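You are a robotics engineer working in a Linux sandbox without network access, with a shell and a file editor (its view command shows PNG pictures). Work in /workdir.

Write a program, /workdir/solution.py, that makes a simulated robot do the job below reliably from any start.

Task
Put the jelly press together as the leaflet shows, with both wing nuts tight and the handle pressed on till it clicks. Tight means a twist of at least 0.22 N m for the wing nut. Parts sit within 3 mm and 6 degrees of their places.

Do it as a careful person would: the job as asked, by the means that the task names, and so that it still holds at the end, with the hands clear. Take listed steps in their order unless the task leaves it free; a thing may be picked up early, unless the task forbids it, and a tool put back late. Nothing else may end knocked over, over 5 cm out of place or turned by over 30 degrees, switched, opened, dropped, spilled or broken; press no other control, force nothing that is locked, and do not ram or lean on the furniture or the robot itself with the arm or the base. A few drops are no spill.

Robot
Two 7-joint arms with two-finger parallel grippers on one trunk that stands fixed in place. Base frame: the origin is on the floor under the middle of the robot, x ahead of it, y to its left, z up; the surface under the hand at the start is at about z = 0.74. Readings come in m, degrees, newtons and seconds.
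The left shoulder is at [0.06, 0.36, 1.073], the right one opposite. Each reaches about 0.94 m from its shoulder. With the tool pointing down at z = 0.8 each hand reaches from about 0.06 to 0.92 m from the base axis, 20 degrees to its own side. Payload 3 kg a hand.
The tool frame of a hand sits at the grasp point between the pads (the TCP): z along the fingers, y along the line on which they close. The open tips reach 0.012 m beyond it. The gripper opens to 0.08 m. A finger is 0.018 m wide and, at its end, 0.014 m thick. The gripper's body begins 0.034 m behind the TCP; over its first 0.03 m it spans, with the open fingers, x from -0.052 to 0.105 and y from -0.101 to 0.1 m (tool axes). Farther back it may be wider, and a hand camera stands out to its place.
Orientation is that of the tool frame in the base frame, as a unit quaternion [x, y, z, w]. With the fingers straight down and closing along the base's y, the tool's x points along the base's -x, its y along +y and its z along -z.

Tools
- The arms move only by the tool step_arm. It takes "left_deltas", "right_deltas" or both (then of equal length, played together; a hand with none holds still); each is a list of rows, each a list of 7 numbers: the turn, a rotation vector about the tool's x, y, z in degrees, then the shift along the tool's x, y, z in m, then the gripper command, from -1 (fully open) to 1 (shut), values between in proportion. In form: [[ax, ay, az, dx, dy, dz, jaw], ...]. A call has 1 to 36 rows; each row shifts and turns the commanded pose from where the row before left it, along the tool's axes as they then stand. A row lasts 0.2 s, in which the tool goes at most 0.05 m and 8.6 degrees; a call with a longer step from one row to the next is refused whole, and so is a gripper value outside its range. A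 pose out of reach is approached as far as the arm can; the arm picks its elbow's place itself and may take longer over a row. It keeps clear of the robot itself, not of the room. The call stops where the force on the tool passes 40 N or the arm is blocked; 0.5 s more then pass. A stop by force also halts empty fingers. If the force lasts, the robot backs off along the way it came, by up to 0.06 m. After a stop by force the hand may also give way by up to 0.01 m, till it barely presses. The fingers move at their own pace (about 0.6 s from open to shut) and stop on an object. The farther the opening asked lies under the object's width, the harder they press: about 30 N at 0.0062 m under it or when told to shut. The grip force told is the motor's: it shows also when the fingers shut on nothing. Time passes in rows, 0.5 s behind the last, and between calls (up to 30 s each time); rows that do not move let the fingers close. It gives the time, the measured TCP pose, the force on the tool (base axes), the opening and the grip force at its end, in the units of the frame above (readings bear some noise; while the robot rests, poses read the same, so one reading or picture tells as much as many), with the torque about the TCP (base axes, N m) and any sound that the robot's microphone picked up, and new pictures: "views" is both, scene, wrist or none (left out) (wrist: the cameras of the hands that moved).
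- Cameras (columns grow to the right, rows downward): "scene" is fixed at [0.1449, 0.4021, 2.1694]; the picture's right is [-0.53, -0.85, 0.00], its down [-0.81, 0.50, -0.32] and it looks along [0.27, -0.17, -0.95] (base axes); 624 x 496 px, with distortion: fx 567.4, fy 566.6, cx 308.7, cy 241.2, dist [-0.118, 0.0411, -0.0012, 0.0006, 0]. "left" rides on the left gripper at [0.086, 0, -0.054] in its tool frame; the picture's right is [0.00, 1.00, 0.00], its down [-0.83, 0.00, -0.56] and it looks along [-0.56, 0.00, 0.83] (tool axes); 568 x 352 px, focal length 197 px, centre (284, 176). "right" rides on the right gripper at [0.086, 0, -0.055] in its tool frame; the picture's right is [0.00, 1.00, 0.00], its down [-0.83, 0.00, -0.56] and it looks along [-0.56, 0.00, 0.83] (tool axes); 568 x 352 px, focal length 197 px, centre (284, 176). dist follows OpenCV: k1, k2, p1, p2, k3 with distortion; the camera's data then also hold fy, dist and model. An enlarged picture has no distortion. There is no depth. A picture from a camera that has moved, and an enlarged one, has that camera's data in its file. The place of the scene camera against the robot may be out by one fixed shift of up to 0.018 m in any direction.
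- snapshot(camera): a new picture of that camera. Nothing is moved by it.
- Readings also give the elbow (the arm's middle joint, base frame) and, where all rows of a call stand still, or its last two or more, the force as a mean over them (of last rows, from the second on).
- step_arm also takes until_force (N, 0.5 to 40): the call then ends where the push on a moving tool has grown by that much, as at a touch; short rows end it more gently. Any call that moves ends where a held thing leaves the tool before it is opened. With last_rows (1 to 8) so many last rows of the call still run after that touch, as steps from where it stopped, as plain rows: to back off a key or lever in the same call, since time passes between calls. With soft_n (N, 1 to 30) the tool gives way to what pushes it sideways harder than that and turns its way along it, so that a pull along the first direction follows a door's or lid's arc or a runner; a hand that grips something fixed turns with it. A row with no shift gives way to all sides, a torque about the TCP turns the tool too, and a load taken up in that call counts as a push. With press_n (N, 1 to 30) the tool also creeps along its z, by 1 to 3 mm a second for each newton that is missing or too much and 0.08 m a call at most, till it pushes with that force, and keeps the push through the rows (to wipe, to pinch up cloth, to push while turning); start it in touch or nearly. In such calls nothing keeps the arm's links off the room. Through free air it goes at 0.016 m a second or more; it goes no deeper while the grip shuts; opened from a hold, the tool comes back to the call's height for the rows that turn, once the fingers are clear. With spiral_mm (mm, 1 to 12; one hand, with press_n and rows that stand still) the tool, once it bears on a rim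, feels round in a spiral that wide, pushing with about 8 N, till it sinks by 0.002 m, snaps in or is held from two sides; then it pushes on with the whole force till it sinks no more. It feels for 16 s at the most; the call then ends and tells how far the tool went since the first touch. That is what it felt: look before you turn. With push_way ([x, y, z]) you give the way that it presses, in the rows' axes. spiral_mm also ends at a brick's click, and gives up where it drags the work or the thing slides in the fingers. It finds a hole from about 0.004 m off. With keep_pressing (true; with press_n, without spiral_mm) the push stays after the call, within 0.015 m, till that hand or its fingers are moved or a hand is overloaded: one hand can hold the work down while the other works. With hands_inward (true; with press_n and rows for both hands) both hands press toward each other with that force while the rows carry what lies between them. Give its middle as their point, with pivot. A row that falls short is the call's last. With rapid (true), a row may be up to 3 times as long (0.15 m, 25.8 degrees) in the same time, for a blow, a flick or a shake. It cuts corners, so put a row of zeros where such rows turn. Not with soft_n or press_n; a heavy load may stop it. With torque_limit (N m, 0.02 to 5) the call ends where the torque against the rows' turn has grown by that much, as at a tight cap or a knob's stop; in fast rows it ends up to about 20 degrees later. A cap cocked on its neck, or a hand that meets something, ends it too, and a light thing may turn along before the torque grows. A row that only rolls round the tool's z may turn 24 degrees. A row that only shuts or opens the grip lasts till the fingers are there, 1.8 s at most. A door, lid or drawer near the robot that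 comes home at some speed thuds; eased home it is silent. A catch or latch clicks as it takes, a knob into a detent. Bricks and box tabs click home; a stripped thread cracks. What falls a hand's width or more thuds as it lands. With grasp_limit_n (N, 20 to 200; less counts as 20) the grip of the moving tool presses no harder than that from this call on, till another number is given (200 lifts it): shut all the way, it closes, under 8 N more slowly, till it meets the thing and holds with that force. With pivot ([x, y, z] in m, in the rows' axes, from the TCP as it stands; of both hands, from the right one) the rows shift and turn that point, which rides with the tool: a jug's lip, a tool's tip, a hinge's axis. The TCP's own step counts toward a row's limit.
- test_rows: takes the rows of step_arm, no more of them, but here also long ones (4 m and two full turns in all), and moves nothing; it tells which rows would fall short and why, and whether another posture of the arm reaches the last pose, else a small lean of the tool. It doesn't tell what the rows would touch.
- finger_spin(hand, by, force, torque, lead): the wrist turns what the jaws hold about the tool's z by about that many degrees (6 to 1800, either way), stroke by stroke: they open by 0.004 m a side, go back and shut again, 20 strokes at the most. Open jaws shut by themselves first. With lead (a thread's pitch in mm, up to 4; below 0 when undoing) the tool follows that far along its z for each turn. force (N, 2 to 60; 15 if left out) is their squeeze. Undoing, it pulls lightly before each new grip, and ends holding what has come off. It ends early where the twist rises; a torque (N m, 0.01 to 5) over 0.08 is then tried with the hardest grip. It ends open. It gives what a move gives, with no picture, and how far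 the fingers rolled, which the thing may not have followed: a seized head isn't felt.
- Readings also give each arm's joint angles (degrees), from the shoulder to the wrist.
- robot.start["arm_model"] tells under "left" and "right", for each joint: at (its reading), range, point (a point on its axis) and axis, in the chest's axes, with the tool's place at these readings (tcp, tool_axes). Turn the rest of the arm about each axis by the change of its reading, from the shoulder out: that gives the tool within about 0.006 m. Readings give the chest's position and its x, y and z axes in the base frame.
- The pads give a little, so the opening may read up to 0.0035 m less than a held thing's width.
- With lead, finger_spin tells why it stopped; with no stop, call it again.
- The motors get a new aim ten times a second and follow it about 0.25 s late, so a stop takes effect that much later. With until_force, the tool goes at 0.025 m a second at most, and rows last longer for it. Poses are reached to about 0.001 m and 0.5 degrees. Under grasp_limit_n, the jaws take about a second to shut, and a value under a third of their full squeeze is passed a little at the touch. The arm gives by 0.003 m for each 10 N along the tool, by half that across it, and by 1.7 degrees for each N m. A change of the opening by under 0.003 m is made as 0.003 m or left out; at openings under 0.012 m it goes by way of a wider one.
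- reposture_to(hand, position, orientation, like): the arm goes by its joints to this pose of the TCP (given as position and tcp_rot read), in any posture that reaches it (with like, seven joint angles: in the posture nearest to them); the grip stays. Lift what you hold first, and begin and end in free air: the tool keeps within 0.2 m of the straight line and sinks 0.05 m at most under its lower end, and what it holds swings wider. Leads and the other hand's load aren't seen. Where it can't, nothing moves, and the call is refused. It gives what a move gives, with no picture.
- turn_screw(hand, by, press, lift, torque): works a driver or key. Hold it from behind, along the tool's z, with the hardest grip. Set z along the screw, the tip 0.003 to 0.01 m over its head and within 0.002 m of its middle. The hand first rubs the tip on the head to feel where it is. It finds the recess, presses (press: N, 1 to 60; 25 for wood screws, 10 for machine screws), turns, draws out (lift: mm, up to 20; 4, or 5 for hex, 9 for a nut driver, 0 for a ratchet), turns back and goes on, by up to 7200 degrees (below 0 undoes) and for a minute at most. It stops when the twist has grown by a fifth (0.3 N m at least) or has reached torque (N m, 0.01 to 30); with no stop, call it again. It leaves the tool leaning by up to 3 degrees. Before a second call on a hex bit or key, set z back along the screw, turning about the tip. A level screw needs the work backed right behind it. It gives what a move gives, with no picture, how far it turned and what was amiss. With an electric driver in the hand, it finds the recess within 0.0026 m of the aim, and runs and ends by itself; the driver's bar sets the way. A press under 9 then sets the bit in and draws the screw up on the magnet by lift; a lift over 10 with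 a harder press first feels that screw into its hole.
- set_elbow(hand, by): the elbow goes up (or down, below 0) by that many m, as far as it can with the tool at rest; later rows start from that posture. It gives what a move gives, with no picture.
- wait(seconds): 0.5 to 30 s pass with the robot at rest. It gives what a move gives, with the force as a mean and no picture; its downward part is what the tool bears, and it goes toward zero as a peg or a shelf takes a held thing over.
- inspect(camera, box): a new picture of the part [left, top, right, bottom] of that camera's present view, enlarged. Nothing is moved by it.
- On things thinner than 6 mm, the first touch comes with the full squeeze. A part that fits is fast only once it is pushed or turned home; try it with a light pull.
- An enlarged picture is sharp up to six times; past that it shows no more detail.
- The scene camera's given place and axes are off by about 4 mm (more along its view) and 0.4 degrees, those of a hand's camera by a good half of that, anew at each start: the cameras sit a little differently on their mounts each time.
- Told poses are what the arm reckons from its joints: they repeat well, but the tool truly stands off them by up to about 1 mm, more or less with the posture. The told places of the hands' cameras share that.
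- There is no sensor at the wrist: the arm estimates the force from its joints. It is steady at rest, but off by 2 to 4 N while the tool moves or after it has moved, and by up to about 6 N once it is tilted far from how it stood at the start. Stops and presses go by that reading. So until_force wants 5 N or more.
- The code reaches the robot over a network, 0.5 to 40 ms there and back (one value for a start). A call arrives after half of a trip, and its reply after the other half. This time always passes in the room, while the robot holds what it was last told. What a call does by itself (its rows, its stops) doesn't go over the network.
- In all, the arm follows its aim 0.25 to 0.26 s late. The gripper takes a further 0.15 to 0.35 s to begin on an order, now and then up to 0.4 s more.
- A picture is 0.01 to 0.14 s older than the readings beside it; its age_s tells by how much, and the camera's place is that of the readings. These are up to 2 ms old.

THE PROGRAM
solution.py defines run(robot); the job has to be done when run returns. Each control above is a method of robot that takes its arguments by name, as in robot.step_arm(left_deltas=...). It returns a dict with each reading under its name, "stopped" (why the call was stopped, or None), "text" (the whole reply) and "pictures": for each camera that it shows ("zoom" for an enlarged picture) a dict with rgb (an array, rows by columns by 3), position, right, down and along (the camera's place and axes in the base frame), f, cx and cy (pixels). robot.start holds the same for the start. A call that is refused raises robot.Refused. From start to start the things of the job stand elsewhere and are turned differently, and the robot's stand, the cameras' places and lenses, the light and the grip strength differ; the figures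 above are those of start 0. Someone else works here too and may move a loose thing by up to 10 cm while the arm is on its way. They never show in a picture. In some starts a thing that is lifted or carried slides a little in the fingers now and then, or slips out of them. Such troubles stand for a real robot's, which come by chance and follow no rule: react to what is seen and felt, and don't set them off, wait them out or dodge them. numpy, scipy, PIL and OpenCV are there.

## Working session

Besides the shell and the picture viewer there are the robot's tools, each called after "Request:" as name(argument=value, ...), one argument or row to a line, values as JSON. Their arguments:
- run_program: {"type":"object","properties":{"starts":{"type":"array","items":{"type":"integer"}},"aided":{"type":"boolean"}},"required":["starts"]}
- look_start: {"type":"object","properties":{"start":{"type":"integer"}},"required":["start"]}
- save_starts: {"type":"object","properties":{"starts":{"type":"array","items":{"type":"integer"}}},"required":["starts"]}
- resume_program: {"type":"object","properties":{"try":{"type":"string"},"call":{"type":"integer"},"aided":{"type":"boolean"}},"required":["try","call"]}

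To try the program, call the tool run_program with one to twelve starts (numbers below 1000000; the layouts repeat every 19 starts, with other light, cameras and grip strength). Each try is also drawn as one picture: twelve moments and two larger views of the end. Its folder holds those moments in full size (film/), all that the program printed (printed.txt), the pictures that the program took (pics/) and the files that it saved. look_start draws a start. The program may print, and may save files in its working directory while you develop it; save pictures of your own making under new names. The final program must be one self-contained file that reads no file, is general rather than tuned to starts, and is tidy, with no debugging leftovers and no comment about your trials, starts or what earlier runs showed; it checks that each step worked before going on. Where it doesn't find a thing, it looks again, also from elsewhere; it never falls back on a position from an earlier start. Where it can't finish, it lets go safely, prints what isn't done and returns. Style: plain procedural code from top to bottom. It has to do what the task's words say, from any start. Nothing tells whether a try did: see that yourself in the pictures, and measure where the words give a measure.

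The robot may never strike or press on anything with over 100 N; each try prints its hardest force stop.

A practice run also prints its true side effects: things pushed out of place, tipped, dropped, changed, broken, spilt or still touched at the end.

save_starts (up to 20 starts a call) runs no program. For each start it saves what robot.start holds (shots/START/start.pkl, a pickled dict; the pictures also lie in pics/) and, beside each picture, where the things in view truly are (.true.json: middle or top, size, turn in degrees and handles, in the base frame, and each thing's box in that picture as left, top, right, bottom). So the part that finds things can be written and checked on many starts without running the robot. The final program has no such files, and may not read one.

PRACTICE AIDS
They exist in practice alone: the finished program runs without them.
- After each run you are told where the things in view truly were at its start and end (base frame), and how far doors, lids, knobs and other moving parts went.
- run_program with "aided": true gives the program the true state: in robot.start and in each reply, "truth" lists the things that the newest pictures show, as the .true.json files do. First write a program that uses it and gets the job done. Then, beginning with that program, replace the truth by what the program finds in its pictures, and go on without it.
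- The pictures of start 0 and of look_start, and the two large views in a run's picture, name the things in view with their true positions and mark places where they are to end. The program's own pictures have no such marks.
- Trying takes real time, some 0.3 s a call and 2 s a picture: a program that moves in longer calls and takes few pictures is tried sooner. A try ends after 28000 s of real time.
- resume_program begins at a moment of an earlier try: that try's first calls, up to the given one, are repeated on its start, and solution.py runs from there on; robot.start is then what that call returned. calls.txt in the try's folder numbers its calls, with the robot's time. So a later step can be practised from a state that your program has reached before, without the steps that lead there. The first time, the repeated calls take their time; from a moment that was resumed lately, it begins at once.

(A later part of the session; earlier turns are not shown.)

```bash
cd /workdir; ls; wc -l parts/*.py; ls runs | tail -20
```

```text
build.py
dev
parts
pics
runs
shots
solution.py
start0
tmp
  145 parts/a_head.py
  112 parts/b_shapes.py
   65 parts/c_arm.py
  137 parts/d_see.py
  178 parts/e_find.py
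   88 parts/e_findfallen.py
  128 parts/f_kinds.py
  101 parts/g_room.py
  118 parts/h_move.py
  206 parts/i_look.py
  185 parts/j_plan.py
  320 parts/k_work.py
  128 parts/l_steps.py
 1911 total
038_start13
038_start3
038_start4
038_start5
038_start6
038_start7
038_start8
038_start9
039_start1
039_start10
039_start11
039_start14
039_start15
039_start17
039_start18
039_start2
039_start3
039_start5
039_start6
039_start8
```

```bash
cd /workdir; cat parts/a_head.py parts/b_shapes.py parts/c_arm.py parts/d_see.py
```

```text
"""Puts the jelly press together: cup, pan, staves, hoop, ram, beam, wing nuts, handle."""
import copy
import itertools
import math
from types import SimpleNamespace

import cv2
import numpy as np
from scipy.spatial import ConvexHull
from scipy.spatial.transform import Rotation

MM = 0.001
TABLE = 0.74


# ---------------------------------------------------------------- poses (4 x 4 matrices)

def shift(x=0.0, y=0.0, z=0.0):
    pose = np.eye(4)
    pose[:3, 3] = x, y, z
    return pose


def turn(x=0.0, y=0.0, z=0.0):
    """A turn by a rotation vector in degrees."""
    pose = np.eye(4)
    pose[:3, :3] = cv2.Rodrigues(np.radians([x, y, z]))[0]
    return pose


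def frame(position, axes):
    """The pose at a position whose axes are nearest to the columns given."""
    left, _, right = np.linalg.svd(axes)
    pose = shift(*position)
    pose[:3, :3] = left @ right
    return pose


def inverse(pose):
    result = np.eye(4)
    result[:3, :3] = pose[:3, :3].T
    result[:3, 3] = -pose[:3, :3].T @ pose[:3, 3]
    return result


def apply(pose, points):
    return np.asarray(points) @ pose[:3, :3].T + pose[:3, 3]


def carried(poses, points):
    """Where some points of a frame are at many poses of it."""
    return points @ poses[:, :3, :3].transpose(0, 2, 1) + poses[:, None, :3, 3]


def to_pose(twist):
    """The pose of six numbers: shift in m, rotation vector in degrees."""
    return shift(*twist[:3]) @ turn(*twist[3:])


def to_twist(pose):
    return np.r_[pose[:3, 3], np.degrees(Rotation.from_matrix(pose[:3, :3]).as_rotvec())]


def apart(first, second):
    """Distance (m) and angle (degrees) between two poses."""
    twist = to_twist(inverse(first) @ second)
    return np.linalg.norm(twist[:3]), np.linalg.norm(twist[3:])


def heading(vector):
    return math.degrees(math.atan2(vector[1], vector[0]))


def tilt(pose):
    """How far the z axis of a pose leans from straight up, in degrees."""
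    return math.degrees(math.acos(np.clip(pose[2, 2], -1, 1)))


# ---------------------------------------------------------------- shapes (sizes in mm)

def loft(rings, colour, pose=np.eye(4), hollow=False):
    """A solid through rings of equally many corners. A hollow one joins its last ring to its first."""
    rings = np.array(rings, float)
    count, corners = rings.shape[:2]
    index = np.arange(count * corners).reshape(count, corners)
    lower = index if hollow else index[:-1]
    upper = np.roll(index, -1, 0)[:len(lower)]
    lower_next, upper_next = np.roll(lower, -1, 1), np.roll(upper, -1, 1)
    faces = [np.stack(face, -1).reshape(-1, 3) for face in ((lower, lower_next, upper_next), (lower, upper_next, upper))]
    if not hollow:
        fan = np.array([[0, k, k + 1] for k in range(1, corners - 1)])
        faces += [index[0][fan[:, ::-1]], index[-1][fan]]
    return apply(pose, rings.reshape(-1, 3) * MM), np.vstack(faces), colour


def circle(radius, x=0.0, y=0.0, sides=48):
    angles = (np.arange(sides) + 0.5) * 2 * np.pi / sides
    return np.c_[x + radius * np.cos(angles), y + radius * np.sin(angles)]


def ring_at(outline, z):
    return np.c_[outline, np.full(len(outline), z)]


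def lathe(profile, colour, pose=np.eye(4), sides=48, hollow=False):
    """A round solid of (radius, height) pairs."""
    return loft([ring_at(circle(radius, sides=sides), z) for radius, z in profile], colour, pose, hollow)


def block(profile, colour, pose=np.eye(4), hollow=False):
    """A square-edged solid of (half length, half width, height) triples."""
    return loft([[(x, -y, z), (x, y, z), (-x, y, z), (-x, -y, z)] for x, y, z in profile], colour, pose, hollow)


def slab(discs, profile, colour, pose=np.eye(4)):
    """A plate round some (radius, x, y) discs, of (inset, height) pairs."""
    def outline(inset):
        return np.vstack([circle(radius - inset, x, y, 40) for radius, x, y in discs])
    corners = ConvexHull(outline(0)).vertices
    return loft([ring_at(outline(inset)[corners], z) for inset, z in profile], colour, pose)


def mesh(*solids):
    """Joins solids, and lists the edges that can show in a picture with the faces on both their sides."""
    starts = np.cumsum([0] + [len(solid[0]) for solid in solids])
    points = np.vstack([solid[0] for solid in solids])
    faces = np.vstack([solid[1] + start for solid, start in zip(solids, starts)])
    colours = np.concatenate([np.broadcast_to(solid[2], len(solid[1])) for solid in solids])
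    normals = np.cross(points[faces[:, 1]] - points[faces[:, 0]], points[faces[:, 2]] - points[faces[:, 0]])
    areas = np.linalg.norm(normals, axis=1) / 2
    normals /= 2 * areas[:, None] + 1e-18
    sides = np.sort(np.stack([faces, np.roll(faces, -1, 1)], -1).reshape(-1, 2), 1)
    order = np.lexsort(sides.T)
    edges, beside = sides[order[::2]], (order // 3).reshape(-1, 2)
    bend = np.sum(normals[beside[:, 0]] * normals[beside[:, 1]], 1)
    real = bend < 0.9999
    return SimpleNamespace(points=points, faces=faces, colours=colours, normals=normals, areas=areas,
                           edges=edges[real], beside=beside[real], sharp=bend[real] < 0.85)


def skin(shape, spacing):
    """Points scattered over the faces of a shape."""
    random, count = np.random.default_rng(0), int(shape.areas.sum() / spacing ** 2)
    faces = shape.faces[random.choice(len(shape.faces), count, p=shape.areas / shape.areas.sum())]
    return np.sum(random.dirichlet([1, 1, 1], (count, 1)).transpose(0, 2, 1) * shape.points[faces], 1)


def base_shape():
    """Origin under the platform's middle, x along the posts, the cup's seat toward -y."""
    solids = [slab([(25, 95, 0), (25, -95, 0), (38, 0, -118), (72, 0, 0)], [(0, 0), (0, 9), (1, 10)], "green"),
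              lathe([(31.8, 10), (31.8, 16), (29.5, 16), (27.5, 14), (27.5, 10)], "green", shift(y=-0.118), hollow=True),
              lathe([(40, 10), (40, 56)], "green", sides=24),
              lathe([(83, 56), (83, 62.5), (81.5, 64)], "green", sides=72)]
    for side in (-1, 1):
        post = shift(side * 0.095)
        solids += [lathe([(14, 10), (14, 20), (10, 24)], "green", post, 24),
                   lathe([(8, 24), (8, 198)], "steel", post, 24),
                   lathe([(3.9, 198), (3.9, 223), (2.9, 224)], "steel", post, 24)]
        solids += [lathe([(3, 64), (3, 72), (0.8, 75)], "steel", shift(side * x, y), 12)
                   for x, y in ((0.0171, -0.077), (0.0559, 0.0559))]
    return mesh(*solids)


def cup_shape():
    return mesh(lathe([(27, 0), (27, 42), (23.7, 42), (23.7, 3)], "cream", hollow=True), lathe([(26, 0.5), (26, 3)], "cream"),
                lathe([(27, 42), (27, 46), (23.7, 46), (23.7, 42)], "blue", hollow=True))


def pan_shape():
    """The spout points to -y."""
    solids = [lathe([(75, 0), (75, 24), (72, 24), (72, 4)], "grey", sides=72, hollow=True),
              lathe([(73, 0.5), (73, 4)], "grey", sides=24),
              lathe([(61, 4), (61, 15), (60, 16), (53, 13.7)], "grey", sides=72),
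              block([(11.7, 14.5, 0), (11.7, 14.5, 4)], "grey", shift(y=-0.0875))]
    solids += [block([(1.5, 14.5, 0), (1.5, 14.5, 22)], "grey", shift(x, -0.0875)) for x in (-0.0117, 0.0117)]
    solids += [block([(5.9, 9.9, 16), (4.3, 8.3, 14.4)], "grey", turn(z=angle) @ shift(0.047), hollow=True)
               for angle in range(0, 360, 45)]
    return mesh(*solids)


def stave_shape():
    """Origin on top of the tenon, x through the thickness."""
    return mesh(block([(3, 7, -11), (4, 8, -10), (4, 8, 0)], "wood"),
                block([(6.8, 14.5, 0), (6.8, 14.5, 64)], "wood"),
                block([(4, 14.5, 64), (4, 14.5, 81.2), (1.2, 11.7, 84)], "wood"))


def hoop_shape():
    profile = [(54.6, 0), (54.6, 16), (52.6, 16), (51.6, 15), (51.6, 1), (52.6, 0)]
    return mesh(lathe([(flat / math.cos(math.pi / 8), z) for flat, z in profile], "black", sides=8, hollow=True))


def ram_shape():
    return mesh(lathe([(39, 0), (39, 11), (38, 12)], "brown"), lathe([(12, 12), (12, 92)], "brown", sides=32),
                lathe([(12, 92), (12, 95), (11, 96)], "steel", sides=32))


def beam_shape():
    """Origin on the underside, x along the beam."""
    def outline(inset):
        angles = np.radians(np.linspace(-87.6, 87.6, 13))
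        half = np.vstack([np.c_[95 + (13 - inset) * np.cos(angles), (13 - inset) * np.sin(angles)], [0, 17 - inset]])
        return np.vstack([half, -half])
    return mesh(loft([ring_at(outline(0), 0), ring_at(outline(0), 15), ring_at(outline(1), 16)], "green"),
                *[lathe([(4.3, -0.05), (4.3, 16.05)], "green", shift(x), 24) for x in (-0.095, 0.095)],
                lathe([(14, 16), (14, 25.5), (13, 26.5)], "brass", sides=32),
                lathe([(6.35, -18), (6.35, 50.5), (7.5, 50.6), (7.5, 51.5)], "steel", sides=32),
                block([(4.5, 4.5, 51.5), (4.5, 4.5, 63.8), (3.3, 3.3, 65)], "steel"))


def nut_shape():
    """The wings lie along x."""
    wing = np.array([(6.8, 1.8), (15.1, 3.8), (20.7, 10.4), (20.8, 19.2), (17.9, 21.6), (11.9, 21.2), (6.9, 12.4)])
    return mesh(lathe([(9, 0), (9, 12.2), (8.3, 12.9), (4.35, 12.9), (4.35, 0)], "brass", sides=32, hollow=True),
                *[loft([ring_at(wing, -2.6), ring_at(wing, 2.6)], "brass", turn(z=angle) @ turn(x=90)) for angle in (0, 180)])


def handle_shape():
    """The bar lies along x."""
    return mesh(lathe([(14, 0), (14, 25), (11, 28)], "red", sides=32),
                lathe([(4.9, -58), (6.4, -56.5), (6.4, 56.5), (4.9, 58)], "red", shift(z=0.02) @ turn(y=90), 24))


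def board(x, y, corner, height):
    return slab([(corner, a * (x - corner), b * (y - corner)) for a in (-1, 1) for b in (-1, 1)], [(0, 0), (0, height)], "wood")


RACK_SEATS = [shift(x, y, 0.018) for y in (-0.093, -0.031, 0.031, 0.093) for x in (-0.03, 0.03)]


def rack_shape():
    return mesh(board(50.5, 118, 5.6, 18), *[block([(4.7, 8.8, -1), (4.7, 8.8, 0.05)], "wood", seat) for seat in RACK_SEATS])


def rest_shape():
    return mesh(board(80, 28, 4, 4), *[block([(8, 28, 4), (8, 28, 30)], "wood", shift(x)) for x in (-0.06, 0.06)])


def leaflet_shape():
    """A tent card that faces -x, with the origin in the middle of its front edge."""
    return mesh(loft([[(142 * up, -210, 263 * up), (241 - 98 * up, -210, 263 * up), (241 - 98 * up, 210, 263 * up),
                       (142 * up, 210, 263 * up)] for up in np.linspace(0, 1, 45)], "paper"))


def hand_shape(width):
    """What of the hand its own camera sees, a little too large."""
    inner = width / 2 / MM
    finger = [[(x, inner + near, z), (x, inner + far, z), (-x, inner + far, z), (-x, inner + near, z)]
              for x, near, far, z in ((13, 9, 30, -36), (12, 8, 27, -24), (10, 4, 15, -7), (10, -0.7, 15, -6.5), (10, -0.7, 15, 12))]
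    return mesh(loft(finger, "hand"), loft(finger, "hand", turn(z=180)), block([(21, 101, -100), (21, 101, -32)], "hand"))


def pad_lines():
    """The edges of the open black pads that stand out against the fingers and the room."""
    lines = np.array([[(8.5, 41.5, 10.1), (8.5, 47, 10.1)], [(8.5, 49.2, 7), (8.5, 49.2, -4.2)],
                      [(-8.5, 42.3, -5.15), (-8.5, 46, -5.15)], [(7.5, 47.95, -5.15), (-7.5, 47.95, -5.15)]])
    return np.vstack([lines, lines * [1, -1, 1]]) * MM


# ---------------------------------------------------------------- the arms

DOWN = turn(y=180)


def make_arm(start, side):
    """The kinematic chain of one arm, in the base frame."""
    model = start["arm_model"][side]
    chest = shift(*start["chest position"])
    chest[:3, :3] = np.array(start["chest axes"]).T
    axes = np.array(model["axis"]) / np.linalg.norm(model["axis"], axis=1, keepdims=True)
    screws = np.zeros((7, 4, 4))
    screws[:, :3, :3] = np.cross(np.eye(3), axes[:, None])
    screws[:, :3, 3] = np.cross(model["point"], axes)
    limits = np.array(model["range"]) + [8, -8]
    limits[6] += [-5, 5]
    limits[0, 1] = 63  # the elbow short of the trunk
    limits[3, 0] = 40  # short of the stretched elbow
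    limits[5, 0] = 8  # short of the stretched wrist
    sign = 1 if side == "left" else -1
    return SimpleNamespace(side=side, sign=sign, chest=chest, axes=axes, screws=screws, limits=limits,
                           points=np.array(model["point"]), zero=np.array(model["at"]),
                           tool=frame(model["tcp"], np.array(model["tool_axes"]).T), shoulder=apply(chest, model["point"][0]),
                           park=shift(0.33, 0.62 * sign, 1.15) @ turn(z=45 * sign) @ DOWN,
                           lens=None, mount=np.eye(4), calibrated=False, white=None, pivot=np.zeros(3),
                           aim=None, jaw=-1.0, load=None, grasp=None, grip=None, origin=None)


def chain(arm, angles):
    """Tool poses, joint places and joint axes for rows of joint angles."""
    link = np.tile(arm.chest, (len(angles), 1, 1))
    points, axes = [], []
    for k, screw in enumerate(arm.screws):
        points.append(link[:, :3, :3] @ arm.points[k] + link[:, :3, 3])
        axes.append(link[:, :3, :3] @ arm.axes[k])
        change = np.radians(angles[:, k] - arm.zero[k])[:, None, None]
        link = link @ (np.eye(4) + np.sin(change) * screw + (1 - np.cos(change)) * (screw @ screw))
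    return link @ arm.tool, np.stack(points, 1), np.stack(axes, 1)


def solve(arm, goals, seeds=None):
    """Joint angles with the elbow up that come nearest to some tool poses, and which of them get there."""
    if seeds is None:
        out = goals[:, :3, 3] - 0.2 * goals[:, :3, 2] - arm.shoulder
        swing = np.degrees(np.arctan2(out[:, 1], out[:, 0]))
        yaw = np.degrees(np.arctan2(-goals[:, 0, 1] - goals[:, 1, 0], goals[:, 1, 1] - goals[:, 0, 0]))
        seeds = np.tile([0.0, 15, 0, 110, 0, 65, 0], (len(goals), 1))
        seeds[:, 0] = -arm.sign * swing
        seeds[:, 6] = (arm.sign * (yaw - swing) + 225) % 360 - 225
    angles = np.array(seeds, float)
    for step in range(30):
        tools, points, axes = chain(arm, angles)
        spin = Rotation.from_matrix(goals[:, :3, :3] @ tools[:, :3, :3].transpose(0, 2, 1)).as_rotvec()
        error = np.c_[goals[:, :3, 3] - tools[:, :3, 3], 0.3 * spin][..., None]
        rates = np.concatenate([np.cross(axes, tools[:, None, :3, 3] - points), 0.3 * axes], 2)
        pull = np.zeros((len(goals), 7, 1))
        pull[:, 2, 0] = -np.radians(angles[:, 2]) * 0.5 * (step < 12)
        back = rates.transpose(0, 2, 1)
        change = pull + rates @ np.linalg.solve(back @ rates + 0.001 * np.eye(6), error - back @ pull)
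        change = np.degrees(change[..., 0])
        change /= np.maximum(1, np.abs(change).max(1, keepdims=True) / 20)
        angles = np.clip(angles + change, *arm.limits.T)
    return angles, (np.linalg.norm(error[..., 0], axis=1) < 0.001) & (np.abs(angles[:, 2]) < 50)


# ---------------------------------------------------------------- fitting shapes to pictures

def make_view(picture, mount, tool, width):
    camera = frame(picture["position"], np.c_[picture["right"], picture["down"], picture["along"]]) @ mount
    hand = hand_shape(width)
    return SimpleNamespace(rgb=picture["rgb"], smooth=cv2.GaussianBlur(picture["rgb"].astype(np.float32), (0, 0), 0.8),
                           camera=camera, eye=camera[:3, 3], focus=picture["f"], size=np.array(picture["rgb"].shape[1::-1]),
                           centre=np.array([picture["cx"], picture["cy"]]) - 0.5, hand=apply(tool, hand.points)[hand.faces])


def project(view, points):
    """Pixels of points, and their depths."""
    seen = (points - view.eye) @ view.camera[:3, :3]
    return seen[..., :2] / np.maximum(seen[..., 2:], 0.005) * view.focus + view.centre, seen[..., 2]


def in_picture(view, pixels, border=3):
    return ((pixels > border) & (pixels < view.size - 1 - border)).all(-1)


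def triangles(things):
    return np.vstack([apply(thing.pose, thing.shape.points)[thing.shape.faces] for thing in things] + [np.zeros((0, 3, 3))])


def hidden(view, points, cover):
    """Which points lie behind some of the triangles."""
    if not len(points):
        return np.zeros(0, bool)
    pixels, corners = project(view, points)[0], project(view, cover)[0]
    cover = cover[((corners.max(1) > pixels.min(0)) & (corners.min(1) < pixels.max(0))).all(1)] - view.eye
    weights = np.linalg.inv(cover[np.linalg.det(cover) < -1e-13]).astype(np.float32)
    rays = points - view.eye
    rays = (rays * (1 - 0.0004 / np.linalg.norm(rays, axis=1, keepdims=True))).astype(np.float32)
    a, b, c = (rays @ weights[:, :, k].T for k in range(3))
    return ((a > 0) & (b > 0) & (c > 0) & (a + b + c > 1)).any(1)


def points_along(view, lines, spacing):
    """Points on lines, some pixels apart in the picture, and the lines' normals there."""
    ends, depths = project(view, lines)
    good = (depths > 0.02).all(1)
    lines, ends = lines[good], ends[good]
    steps = ends[:, 1] - ends[:, 0]
    lengths = np.linalg.norm(steps, axis=1)
    marks = np.r_[0, np.cumsum(lengths)]
    places = np.arange(spacing / 2, marks[-1], spacing)
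    k = np.searchsorted(marks, places) - 1
    points = lines[k, 0] + (lines[k, 1] - lines[k, 0]) * ((places - marks[k]) / lengths[k])[:, None]
    good = in_picture(view, project(view, points)[0])
    return points[good], (steps[k, ::-1] * [1, -1] / lengths[k, None])[good]


def edge_points(view, shape, pose, cover, spacing=4):
    """Points on the outline and the creases of a shape that nothing hides."""
    corners = apply(pose, shape.points)
    facing = np.sum((apply(inverse(pose), view.eye) - shape.points[shape.faces[:, 0]]) * shape.normals, 1) > 0
    one, other = facing[shape.beside].T
    points, normals = points_along(view, corners[shape.edges[(one != other) | (one & shape.sharp)]], spacing)
    free = ~hidden(view, points, np.vstack([corners[shape.faces[facing]], view.hand, cover]))
    return points[free], normals[free]


def edges_across(view, pixels, normals, reach):
    """Offsets and strengths of the picture's edges along the normals."""
    offsets = np.arange(-reach - 1, reach + 1.01, 0.5)
    line = pixels[:, None] + offsets[:, None] * normals[:, None]
    profile = np.mean([cv2.remap(view.smooth, (line + aside * normals[:, None, ::-1] * [-1, 1]).astype(np.float32), None,
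                                 cv2.INTER_LINEAR, borderMode=cv2.BORDER_REPLICATE) for aside in (-1.5, 0, 1.5)], 0)
    slope = np.linalg.norm(profile[:, 2:] - profile[:, :-2], axis=2)
    before, here, after = slope[:, :-2], slope[:, 1:-1], slope[:, 2:]
    peak = (here > before) & (here >= after)
    offsets = offsets[2:-2] + 0.25 * (before - after) / np.minimum(before - 2 * here + after, -1e-6)
    return np.where(peak, offsets, 0), np.where(peak, np.clip((here - 2) / 15, 0, 1), 0)


def align(views, outline, pose, spread, blurs):
    """Moves a pose till the points that outline(view, pose) gives lie on edges of the pictures.

    spread: six columns of shifts and turns in the base axes by which it may be out.
    blurs: the reach in pixels, round by round. Gives the pose and the share of the points that found an edge."""
    first, moved, support = pose, np.zeros(6), 0.0
    for blur in blurs:
        rates, offsets, strengths = [], [], []
        for view in views:
            points, normals = outline(view, pose)
            if len(points) < 8:
                continue
            pixels, depths = project(view, points)
            slant = -np.sum(normals * (pixels - view.centre), 1)
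            gradient = np.c_[normals * view.focus, slant] / depths[:, None] @ view.camera[:3, :3].T
            rates.append(np.c_[gradient, np.radians(np.cross(points - pose[:3, 3], gradient))] @ spread)
            found = edges_across(view, pixels, normals, max(3, 3 * blur))
            offsets.append(found[0])
            strengths.append(found[1])
        if not rates:
            return first, 0.0
        rates, offsets, strengths, step = np.vstack(rates), np.vstack(offsets), np.vstack(strengths), np.zeros(6)
        for _ in range(8):
            votes = strengths * np.exp(-0.5 * ((offsets - (rates @ step)[:, None]) / blur) ** 2)
            total = votes.sum(1)
            weighted = rates.T * total / (total + 0.15) / (6 * blur ** 2)
            step = np.linalg.solve(weighted @ rates + np.eye(6), weighted @ ((votes * offsets).sum(1) / (total + 1e-9)) - moved)
        moved += step
        support = np.mean(total > 0.15)
        twist = spread @ moved
        pose = shift(*(first[:3, 3] + twist[:3])) @ turn(*twist[3:]) @ frame((0, 0, 0), first[:3, :3])
    return pose, support


def fit(views, shape, pose, cover, spread, error, pivot=None):
    """Fits a shape whose outline may be out by about error (m). The spread is in the axes of the pivot, if there is one."""
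    pivot = shift(*pose[:3, 3]) if pivot is None else pivot
    rigid = inverse(pivot) @ pose
    scale = max(view.focus / np.linalg.norm(pose[:3, 3] - view.eye) for view in views)
    blurs = np.geomspace(np.clip(error * scale, 2, 24), 1, 7)
    pivot, support = align(views, lambda view, at: edge_points(view, shape, at @ rigid, cover), pivot,
                           np.kron(np.eye(2), pivot[:3, :3]) * spread, [*blurs, 1])
    return pivot @ rigid, support


def camera_mount(view, tool):
    """How a hand's camera sits off its told place, from where it sees the open pads."""
    lines = apply(tool, pad_lines())
    points, normals = points_along(view, lines, 3)
    middles = apply(tool, np.sign(apply(inverse(tool), points)[:, 1:2]) * [0, 0.044, 0] + [0.002, 0, -0.001])
    outward = 3 * normals * np.sign(np.sum((project(view, points)[0] - project(view, middles)[0]) * normals, 1))[:, None]
    offsets = np.mgrid[-7:7.1:0.5, -7:7.1:0.5, -6:6.1:1.5].reshape(3, -1).T * MM
    pixels = project(view, points + (offsets @ view.camera[:3, :3].T)[:, None])[0]
    shade = np.log(view.smooth.mean(2) + 10)
    outside, inside = (cv2.remap(shade, np.float32(pixels + way * outward), None, cv2.INTER_LINEAR) for way in (1, -1))
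    rough = view.camera @ shift(*offsets[np.argmax((outside - inside).mean(1))])
    seen = apply(inverse(view.camera), lines)
    pose, support = align([view], lambda _, at: points_along(view, apply(at, seen), 2), rough,
                          np.diag([0.002] * 3 + [0.02] * 3), [2, 1.5, 1, 1])
    return inverse(pose) @ view.camera, support
```

```bash
cd /workdir; cat parts/e_find.py parts/e_findfallen.py parts/f_kinds.py
```

```text
# ---------------------------------------------------------------- finding things by their colours

# Logarithms against the table top's colour (red over green, blue over green, brightness): in shade, in light, scatter.
COLOURS = {"table": ((0.02, -0.07, -0.65), (-0.02, 0.03, 0.25), 0.03),
           "green": ((-0.30, -0.06, -1.20), (-0.50, -0.04, -0.55), 0.10),
           "grey": ((-0.05, 0.09, -1.00), (-0.04, 0.14, 0.15), 0.04),
           "paper": ((-0.04, 0.08, -0.05), (-0.04, 0.13, 0.40), 0.035),
           "blue": ((-0.40, 0.60, -0.70), (-0.09, 0.26, -0.40), 0.07),
           "wood": ((0.26, -0.38, -0.90), (0.11, -0.17, 0.10), 0.05),
           "black": ((0.02, -0.04, -1.90), (0.01, -0.04, -0.90), 0.07),
           "brown": ((0.30, -0.21, -1.30), (0.25, -0.14, -0.40), 0.05),
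           "brass": ((0.24, -0.85, -1.20), (0.10, -0.42, -0.30), 0.08),
           "red": ((0.85, 0.01, -0.80), (0.40, 0.00, -0.45), 0.08)}


def on_level(view, pixels, height):
    """Where the rays through some pixels meet a level plane."""
    rays = np.c_[(np.reshape(pixels, (-1, 2)) - view.centre) / view.focus, np.ones(np.size(pixels) // 2)] @ view.camera[:3, :3].T
    return view.eye + rays * (height - view.eye[2]) / np.minimum(rays[:, 2:], -0.05)


def table_colour(view):
    """The commonest colour of what lies ahead of the robot at the table's height."""
    grid = np.mgrid[0.45:0.8:0.01, -0.5:0.5:0.01].reshape(2, -1).T
    pixels = project(view, np.c_[grid, np.full(len(grid), TABLE)])[0]
    columns, rows = pixels[in_picture(view, pixels)].astype(int).T
    return np.median(view.smooth[rows, columns], 0)


def colour_odds(view, white):
    """For each colour, how likely each pixel shows it."""
    logs = np.log((view.rgb + np.float32(20)) / (white + 20))
    tones = np.dstack([logs[..., 0] - logs[..., 1], logs[..., 2] - logs[..., 1], logs.mean(2) / 4])
    odds = {}
    for name, (shade, light, scatter) in COLOURS.items():
        shade, light = np.float32([shade, light]) * np.float32([1, 1, 0.25])
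        share = np.clip((tones - shade) @ (light - shade) / np.sum((light - shade) ** 2), 0, 1)
        odds[name] = np.exp(-0.5 * np.sum((tones - shade - share[..., None] * (light - shade)) ** 2, 2) / scatter ** 2)
    total = sum(odds.values()) + 0.02
    odds["grey"] = odds["grey"] + odds["paper"]  # grey metal glares white
    return {name: odd / total for name, odd in odds.items()}


def table_outline(view):
    """Corners of the stretch of table top that a picture shows."""
    mask = cv2.morphologyEx(np.uint8(view.odds["table"] + view.odds["paper"] > 0.7), cv2.MORPH_OPEN, np.ones((7, 7)))
    patches = cv2.findContours(mask, cv2.RETR_EXTERNAL, cv2.CHAIN_APPROX_NONE)[0]
    corners = on_level(view, max(patches, key=cv2.contourArea), TABLE)[:, :2]
    near = corners[corners[:, 0] < 0.9]
    return np.vstack([near, near * [0, 1] + [1.1, 0]])


def paint(view, cover, values=None):
    """A picture of triangles with their values, the near ones on top."""
    canvas = np.zeros(view.size[::-1], np.uint8)
    pixels, depths = project(view, cover)
    shown = np.nonzero((np.linalg.det(cover - view.eye) < 0) & (depths > 0.005).all(1))[0]
    corners = np.round(pixels * 16).astype(np.int32)
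    for k in shown[np.argsort(-depths[shown].mean(1))]:
        cv2.fillConvexPoly(canvas, corners[k], 1 if values is None else int(values[k]), cv2.LINE_8, 4)
    return canvas


def patch_and_border(view, shape, pose, colour):
    """The pixels that a shape's colour should fill, and a band round them."""
    patch = paint(view, apply(pose, shape.points)[shape.faces], shape.colours == colour)
    return patch > 0, cv2.dilate(patch, np.ones((9, 9))) > patch


def likeness(view, shape, pose, colour, cover):
    """How much more of its colour the picture has on a shape than beside it, and the share of it that is in sight."""
    patch, border = patch_and_border(view, shape, pose, colour)
    if not patch.any():
        return 0.0, 0.0
    sight = in_picture(view, project(view, apply(pose, shape.points))[0]).mean()
    nearer = np.linalg.norm(cover.mean(1) - view.eye, axis=1) < np.linalg.norm(pose[:3, 3] - view.eye)
    free = paint(view, np.vstack([cover[nearer], view.hand])) == 0
    odds = view.odds[colour]
    inside, beside = (odds[mask & free].sum() / ((mask & free).sum() + 1) for mask in (patch, border))
    return inside - beside, sight * (patch & free).sum() / patch.sum()


def slide(view, odds, shape, colour, pose, reach):
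    """Slides a shape over the table by up to reach pixels to where it matches its colour best. Gives score and pose."""
    patch, border = patch_and_border(view, shape, pose, colour)
    if not patch.any():
        return 0.0, pose
    left, top, width, height = cv2.boundingRect(border.astype(np.uint8))
    kernel = np.float32(patch / patch.sum() - border / (border.sum() + 1))[top:top + height, left:left + width]
    window = np.pad(odds, reach, constant_values=0.3)[top:top + height + 2 * reach, left:left + width + 2 * reach]
    _, score, _, best = cv2.minMaxLoc(cv2.matchTemplate(window, kernel, cv2.TM_CCORR))
    middle = np.array([left + width / 2, top + height / 2])
    before, after = on_level(view, [middle, middle + best - reach], apply(pose, shape.points)[:, 2].mean())
    return score, shift(*(after - before)) @ pose


def best_of(found, count):
    return sorted(found, key=lambda guess: -guess[0])[:count]


def guesses(view, odds, shape, colour, rest, yaws):
    """Scores and poses of the ways in which a shape could lie on the table at some rest to give the patches of its colour."""
    mask = cv2.morphologyEx((odds > 0.4).astype(np.uint8), cv2.MORPH_CLOSE, np.ones((5, 5)))
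    _, _, stats, centres = cv2.connectedComponentsWithStats(mask)
    keyed = shape.colours == colour
    middle = np.average(shape.points[shape.faces[keyed]].mean(1), 0, shape.areas[keyed])
    found = []
    for blob in 1 + np.argsort(-stats[1:, cv2.CC_STAT_AREA])[:4]:
        poses = [turn(z=yaw) @ rest for yaw in yaws]
        poses = [shift(*(on_level(view, centres[blob], TABLE + apply(pose, middle)[2])[0] - apply(pose, middle))) @ pose
                 for pose in poses]
        if 0 < patch_and_border(view, shape, poses[0], colour)[0].sum() < 6 * stats[blob, cv2.CC_STAT_AREA]:
            reach = int(np.clip(stats[blob, 2:4].max() / 2, 6, 60))
            found += [slide(view, odds, shape, colour, pose, reach) for pose in poses]
    for _ in range(2):
        found = [slide(view, odds, shape, colour, pose, 15) for _, pose in best_of(found, 6)]
    return best_of(found, 3)


def leaflet_guesses(views):
    """The poses at which the leaflet's front would have the most paper inside its rim and the least outside."""
    grid = np.mgrid[0.6:1.1:0.012, -0.6:0.7:0.015, -32:33:4].reshape(3, -1).T
    poses = np.tile(np.eye(4), (len(grid), 1, 1))
    poses[:, :3, :3] = Rotation.from_euler("z", grid[:, 2], degrees=True).as_matrix()
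    poses[:, :3, 3] = ring_at(grid[:, :2], TABLE)
    scores = np.zeros(len(grid))
    for inset in (0.008, -0.008):
        rim = [(y, inset) for y in np.linspace(-0.19, 0.19, 12)]
        rim += [(side * (0.21 - inset), up) for side in (-1, 1) for up in np.linspace(0.02, 0.2, 6)]
        points = carried(poses, np.array([(0.475 * up, y, 0.88 * max(up, 0)) for y, up in rim]))
        for view in views:
            columns, rows = np.clip(project(view, points)[0].round().astype(int), 0, view.size - 1).T
            scores += np.sign(inset) * cv2.blur(view.odds["paper"], (3, 3))[rows, columns].mean(0)
    return list(poses[np.argsort(-scores)[:4]])


def judge(views, shape, kind, pose, cover):
    """Fits a thing that rests near a pose. Its score adds up how well its edges (support) and its colour match the pictures."""
    for error in (0.006, 0.002):
        pose, support = fit(views, shape, pose, cover, [0.02, 0.02, *kind.play, 10], error)
    scores, sights = np.array([likeness(view, shape, pose, kind.colour, cover) for view in views]).T
    return SimpleNamespace(pose=pose, support=support, score=support + scores @ sights / (sights.sum() + 0.05),
                           edges=sum(len(edge_points(view, shape, pose, cover)[0]) for view in views))


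def best_match(views, shape, kind, poses, cover):
    """The best fit near some poses. Between it and the poses that look much like it, the edges that match decide."""
    if not poses:
        return SimpleNamespace(pose=None, support=0.0, score=0.0)
    best = max((judge(views, shape, kind, pose, cover) for pose in poses), key=lambda match: match.score)
    for _ in range(3):
        before, best = best, max([best] + [judge(views, shape, kind, best.pose @ other, cover) for other in kind.lookalikes],
                                 key=lambda match: match.edges * (match.support - 0.45))
        if best is before:
            break
    return best


def table_mask(view, outline):
    corners, depths = project(view, ring_at(np.vstack(np.linspace(outline, np.roll(outline, 1, 0), 40)), TABLE))
    return cv2.fillConvexPoly(np.zeros(view.size[::-1], np.uint8), cv2.convexHull(corners[depths > 0.03].astype(np.int32)), 1)


def unexplained(view, colour, cover, outline):
    """The odds of a colour on the table, apart from the things that are known."""
    known = cv2.dilate(paint(view, np.vstack([cover, view.hand])), np.ones((5, 5)))
    return np.float32(np.where(known, 0.3, view.odds[colour] * table_mask(view, outline)))


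def search(views, shape, kind, cover, outline, hunches=()):
    """The best fit to the pictures, on the table apart from the other things or near a hunch."""
    poses, odds = [*hunches], [unexplained(view, kind.colour, cover, outline) for view in views]
    for rest, yaws in kind.rests:
        found = [guess for view, odd in zip(views, odds) for guess in guesses(view, odd, shape, kind.colour, rest, yaws)]
        poses += [pose for _, pose in best_of(found, 2 + 4 // len(kind.rests))]
    return best_match(views, shape, kind, poses, cover)


# ---------------------------------------------------------------- finding fallen things by their edges

REACH = 36  # how many pixels a shape slides at the most
SLANTS = np.array([turn(x, y) for x in range(-28, 29, 4) for y in range(-28, 29, 4)])


def edge_cells(view, points, normals):
    """Which of eight directions, which row and which column some edge points have."""
    columns, rows = project(view, points)[0].round().astype(int).T
    return np.round(np.arctan2(normals[:, 1], normals[:, 0]) * 8 / np.pi).astype(int) % 8, rows, columns


def loose_edges(view, things, outline):
    """By direction, how near each pixel is to a sharp edge that belongs to none of some things. With a blank border."""
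    known = np.zeros((8, *view.size[::-1]), np.uint8)
    known[:] = paint(view, np.vstack([view.hand, triangles([thing for thing in things if thing.kind.name == "leaflet"])]))
    known |= 1 - cv2.dilate(table_mask(view, outline), np.ones((61, 61)))
    for thing in things:
        cover = triangles([other for other in things if other is not thing])
        known[edge_cells(view, *edge_points(view, thing.shape, thing.pose, cover, 1))] = 1
    logs, layers = np.log(view.rgb + np.float32(20)), []
    for k in range(8):
        across, along, _ = apply(turn(z=-22.5 * k), np.mgrid[-8:9, -8:9, :1].T[0]).transpose(2, 0, 1)
        kernels = [across * np.exp(-(across / width) ** 2 - (along / 4.5) ** 2) for width in (1.4, 4)]
        fine, coarse = (np.linalg.norm(cv2.filter2D(logs, -1, kernel / np.sum(kernel * across)), axis=2) for kernel in kernels)
        free = cv2.dilate(known[k] | known[k - 1] | known[k - 7], np.ones((5, 5))) == 0
        strength = cv2.dilate(np.clip((fine - coarse - 0.008) / 0.025, 0, 1) * free, np.ones((2, 2)))
        layers.append(np.pad(cv2.blur(strength, (4, 4), anchor=(1, 1)), REACH))
    return np.array(layers)


def slide_on_edges(view, shape, pose, reach, cover=np.zeros((0, 3, 3))):
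    """Slides a shape by up to reach pixels to where it lies best on loose edges. Gives score and pose."""
    points, normals = edge_points(view, shape, pose, cover, 5)
    if len(points) < 8:
        return 0.0, pose
    stride = 1 + reach // 10
    windows = np.lib.stride_tricks.sliding_window_view(view.loose[:, REACH - reach:, REACH - reach:], (2 * reach + 1,) * 2, (1, 2))
    _, votes, _, best = cv2.minMaxLoc(windows[..., ::stride, ::stride][edge_cells(view, points, normals)].sum(0))
    middle = project(view, points.mean(0))[0]
    before, after = on_level(view, [middle, middle + np.array(best) * stride - reach], points[:, 2].mean())
    return (votes - 0.2 * len(points)) / math.sqrt(len(points)), shift(*(after - before)) @ pose


def laid(view, pose, points, heights):
    """The pose in which a shape comes to rest on a height map while it keeps its place in a picture."""
    for _ in range(2):
        middle = apply(pose, points).mean(0)
        poses = shift(*middle) @ SLANTS @ shift(*-middle) @ pose
        lifts = -headroom(heights, carried(poses, points))
        best = np.argmin(lifts + 0.012 * np.arccos(SLANTS[:, 2, 2]))
        moved = shift(*(view.eye - middle) / (view.eye - middle)[2] * lifts[best])
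        pose = moved @ pose
    return moved @ poses[best]


def distinct(found, points):
    """The best few of some scored poses that put a shape's points in different places."""
    kept = []
    for _, pose in best_of(found, 400):
        if len(kept) < 8 and all(np.abs(apply(pose - other, points)).max() > 0.008 for other in kept):
            kept.append(pose)
    return kept


def search_fallen(views, kind, known, heights, spot, hunches):
    """The best fit to the loose edges round a spot, at any slant and also on top of the known things."""
    shape, cover = kind.shape, triangles(known)
    points = skin(shape, math.sqrt(shape.areas.sum() / 300))
    grounds = [np.where(heights < TABLE + top, heights, TABLE) for top in (0, 0.035, 0.1)]
    tiles = ring_at(spot[:2] + np.mgrid[-2:3, -2:3].reshape(2, -1).T * 0.06, 0)
    tiles[:, 2] = -headroom(grounds[-1], tiles[:, None])

    def score(pose):
        return sum(slide_on_edges(view, shape, pose, 0, cover)[0] for view in views)

    poses, matches = [*hunches], []
    for view, (rest, yaws) in itertools.product(views, kind.rests + kind.upsets):
        found = [slide_on_edges(view, shape, shift(*tile) @ turn(z=yaw) @ rest, REACH) for tile in tiles for yaw in yaws]
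        poses += [slide_on_edges(view, shape, laid(view, pose, points, ground), 6)[1]
                  for pose in distinct(found, points) for ground in grounds]
    for pose in distinct([(score(pose), pose) for pose in poses], points):
        for play, trust in (((0.0005, 0.1, 0.1), 1.04), ((0.006, 8, 8), 1), ((0.003, 4, 4), 1)):
            pose, support = fit(views, shape, pose, cover, [0.01, 0.01, *play, 8], 0.003)
            matches.append(SimpleNamespace(pose=pose, support=support, score=trust * score(pose)))
    return max(matches, key=lambda match: match.score)


# ---------------------------------------------------------------- the kinds of things, and how to hold them

X, Y, Z = np.eye(3)


def leans(most, least=0):
    return [lean for lean in range(-most, most + 1, 15) if abs(lean) >= least]


def make_grasp(pose, point, width, opening, cost, lying=0, final=True, blind=False, nudge=(0, 0, 0), give=0.005):
    """A pose of the tool in a thing's frame, with the point between the pads.

    lying: what it costs more unless the thing is upright. final: whether it will do for fitting the thing.
    blind: whether the thing then hides its seat from the camera. give: by how much the width may fall short.
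    nudge: a way in which the fingers slide till their edges bear on the thing."""
    return SimpleNamespace(pose=pose, point=point, width=width, opening=opening, cost=cost, lying=lying, final=final,
                           blind=blind, nudge=np.array(nudge), give=give)


def pinches(point, up, closing, width, cover, angles, gap=6, cost=0, **traits):
    """Grasps of a point (mm) from the side called up, leaning by some angles about the line on which the fingers close.

    The fingers' ends pass the point by cover, and stand off by gap a side before they shut."""
    grasps = []
    for lean in angles:
        behind = 12 * math.cos(math.radians(lean)) + 9 * abs(math.sin(math.radians(lean))) - cover
        pose = frame((point + behind * up) * MM, np.c_[np.cross(up, closing), closing, -up]) @ turn(y=lean)
        grasps.append(make_grasp(pose, np.array(point) * MM, width * MM, (width + 2 * gap) * MM, cost + (lean / 40) ** 2, **traits))
    return grasps


def pan_grasps():
    """By the spout, with the fingers' edges against the wall, which keeps the heavy pan from drooping."""
    grasps = []
    for lean in leans(30):
        out = 73.8 + 9 * math.cos(math.radians(lean)) + 12 * abs(math.sin(math.radians(lean)))
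        for way, blind in ((X, True), (-X, False)):
            grasps += pinches((0, -out, 12), Z, way, 26.4, 8, [lean], cost=abs(lean) / 8 + 4 * blind, blind=blind, nudge=Y)
    return grasps


def stave_grasps():
    """By the top. A lying one across its width or its thickness, at a slant so that it can be stood up."""
    grasps = pinches((0, 0, 75), Z, X, 8, 7, leans(90), gap=5) + pinches((0, 0, 75), Z, Y, 29, 7, leans(90), gap=5, cost=0.5)
    for way in (1, -1):
        grasps += pinches((0, 0, 70), X, way * Y, 29, 4, leans(60), cost=2) + pinches((0, 0, 75), Y, way * X, 8, 5, leans(60), cost=2)
        grasps += pinches((0, 0, 30), X, way * Y, 29, 4, leans(30), cost=3, final=False)
        grasps += pinches((0, 0, 30), Y, way * X, 13.6, 2, leans(30), cost=3, final=False)
    return grasps


def beam_grasps():
    """By the square head or the boss, with both posts in the camera's sight. Other ways only to bring it nearer."""
    grasps = pinches((0, 0, 58), Z, Y, 9, 4, leans(45), cost=2, lying=20, final=False)
    for lean in leans(90):
        grasps += pinches((0, 0, 58), Z, X, 9, 4, [lean], lying=20, final=abs(lean) <= 45)
        if abs(lean) >= 30:
            grasps += pinches((0, 0, 22), Z, X, 28, 5.5, [lean], cost=1, nudge=-Z / 2, final=abs(lean) <= 45)
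    grasps += pinches((0, 0, -9), -Z, X, 12.7, 6, leans(90, 45), cost=2, final=False)
    return grasps + [grasp for x in (-28, 28) for way in (Z, -Z)
                     for grasp in pinches((x, 0, 8), Y, way, 16, 8, leans(30), cost=4, final=False)]


def nut_grasps():
    """By the wing tips from the top. A lying one end to end, or by the wing tips, also where it has rolled or tipped."""
    grasps = pinches((0, 0, 15), Z, X, 41.6, 9, [0])
    for way in (1, -1):
        grasps += pinches((0, 0, 8), Y, way * Z, 16, 6.5, leans(45), gap=9, cost=4, final=False)
        for lie, cover, cost in ((turn(), 7, 1), (turn(z=18), 7.5, 2), (turn(z=-18), 7.5, 2), (turn(x=-34), 4, 2)):
            grasps += pinches((0, 0, 15), *apply(lie, [Y, way * X]), 41.6, cover, (-50, -40, -25, 0, 25, 40, 50),
                              cost=cost, final=False)
    return grasps


def handle_grasps():
    """By the hub, with the bar askew so that it doesn't hide the spindle. Other ways to bring it nearer or roll it over."""
    grasps = []
    for angle in (0, -24, 24):
        grasps += pinches((0, 0, 18), Z, apply(turn(z=angle), Y), 28, 10, leans(45), final=angle != 0)
        for way in (Y, -Y):
            grasps += pinches((44, 0, 20), *apply(turn(x=angle), [Z, way]), 12.8, 7, leans(45), gap=8, cost=2, final=False)
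    for angle, way in itertools.product((63, -63), (Y, -Y)):
        grasps += pinches((44, 0, 20), *apply(turn(x=angle), [Z, way]), 12.8, 4, leans(15), gap=4, cost=4, final=False)
    return grasps + pinches((0, 0, 5), -Z, X, 28, 6, leans(90), cost=2, final=False)


def make_kind(name, shape, colour, rests, grasps=(), twins=2, fit=(0, 0, 0), play=(0.0005, 0.1, 0.1), lookalikes=(), upsets=()):
    """rests: how it can lie, and at which turns to look for it. upsets: more of them, for after a fall.

    twins: in how many turns about its z it looks alike.
    fit: how far (mm) over its seat it begins to go in, is let go, and is held for a look.
    play: how far its height and its tilts may be off those of a rest. lookalikes: moves that change its look only a little."""
    return SimpleNamespace(name=name, shape=shape, colour=colour, rests=rests, grasps=grasps, play=play, fit=np.array(fit) * MM,
                           twins=np.array([turn(z=360 * k / twins) for k in range(twins)]), lookalikes=lookalikes,
                           upsets=list(upsets))


def make_kinds():
    level, half, whole = np.eye(4), range(0, 180, 10), range(0, 360, 10)

    def aside(height, angle=90):
        return shift(z=height * MM) @ turn(x=angle)

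    kinds = [make_kind("leaflet", leaflet_shape(), "paper", []),
             make_kind("base", base_shape(), "green", [(level, whole)]),
             make_kind("rack", rack_shape(), "wood", [(level, half)]),
             make_kind("rest", rest_shape(), "wood", [(level, half)]),
             make_kind("cup", cup_shape(), "blue", [(level, [0]), (aside(27), whole)],
                       pinches((0, 0, 36), Z, X, 54, 10, leans(90)) + pinches((0, 0, 10), -Z, X, 54, 10, leans(60), cost=2, final=False),
                       24, (6, 0, 30), upsets=[(aside(46, 180), [0])]),
             make_kind("pan", pan_shape(), "grey", [(level, whole)], pan_grasps(), 1, (11, 9, 25),
                       lookalikes=[turn(z=angle) for angle in (22.5, *range(45, 360, 45))]),
             make_kind("stave", stave_shape(), "wood", [(shift(z=0.0068) @ turn(y=90), whole), (aside(14.5), whole)],
                       stave_grasps(), 2, (11, 0, 25), upsets=[(shift(z=0.011), half)]),
             make_kind("hoop", hoop_shape(), "black", [(level, range(0, 45, 9))],
                       [grasp for way in (X, -X) for grasp in pinches((53.1, 0, 13), Z, way, 3, 3.5, leans(45), gap=4)], 8, (20, 12, 35)),
             make_kind("ram", ram_shape(), "brown", [(level, [0]), (aside(37, 108), whole)],
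                       pinches((0, 0, 88), Z, X, 24, 9, leans(90)), 24, (84, 0, 100)),
             make_kind("beam", beam_shape(), "green",
                       [(aside(17), whole), (shift(z=0.018), half), (shift(z=0.030), half), (shift(z=0.019) @ turn(y=10), whole)],
                       beam_grasps(), 2, (26, 0, 40), (0.004, 5, 5)),
             make_kind("nut", nut_shape(), "brass", [(level, half), (aside(9), whole), (aside(14.3, 124), whole)],
                       nut_grasps(), 2, (10, 4, 25), (0.0005, 2, 2), [turn(z=-18), turn(z=18)]),
             make_kind("handle", handle_shape(), "red", [(level, half)], handle_grasps(), 2, (14, 0, 30),
                       upsets=[(aside(14) @ turn(z=7.5), whole), (aside(14) @ turn(z=-7.5), whole), (aside(28, 180), half)])]
    return {kind.name: kind for kind in kinds}
```

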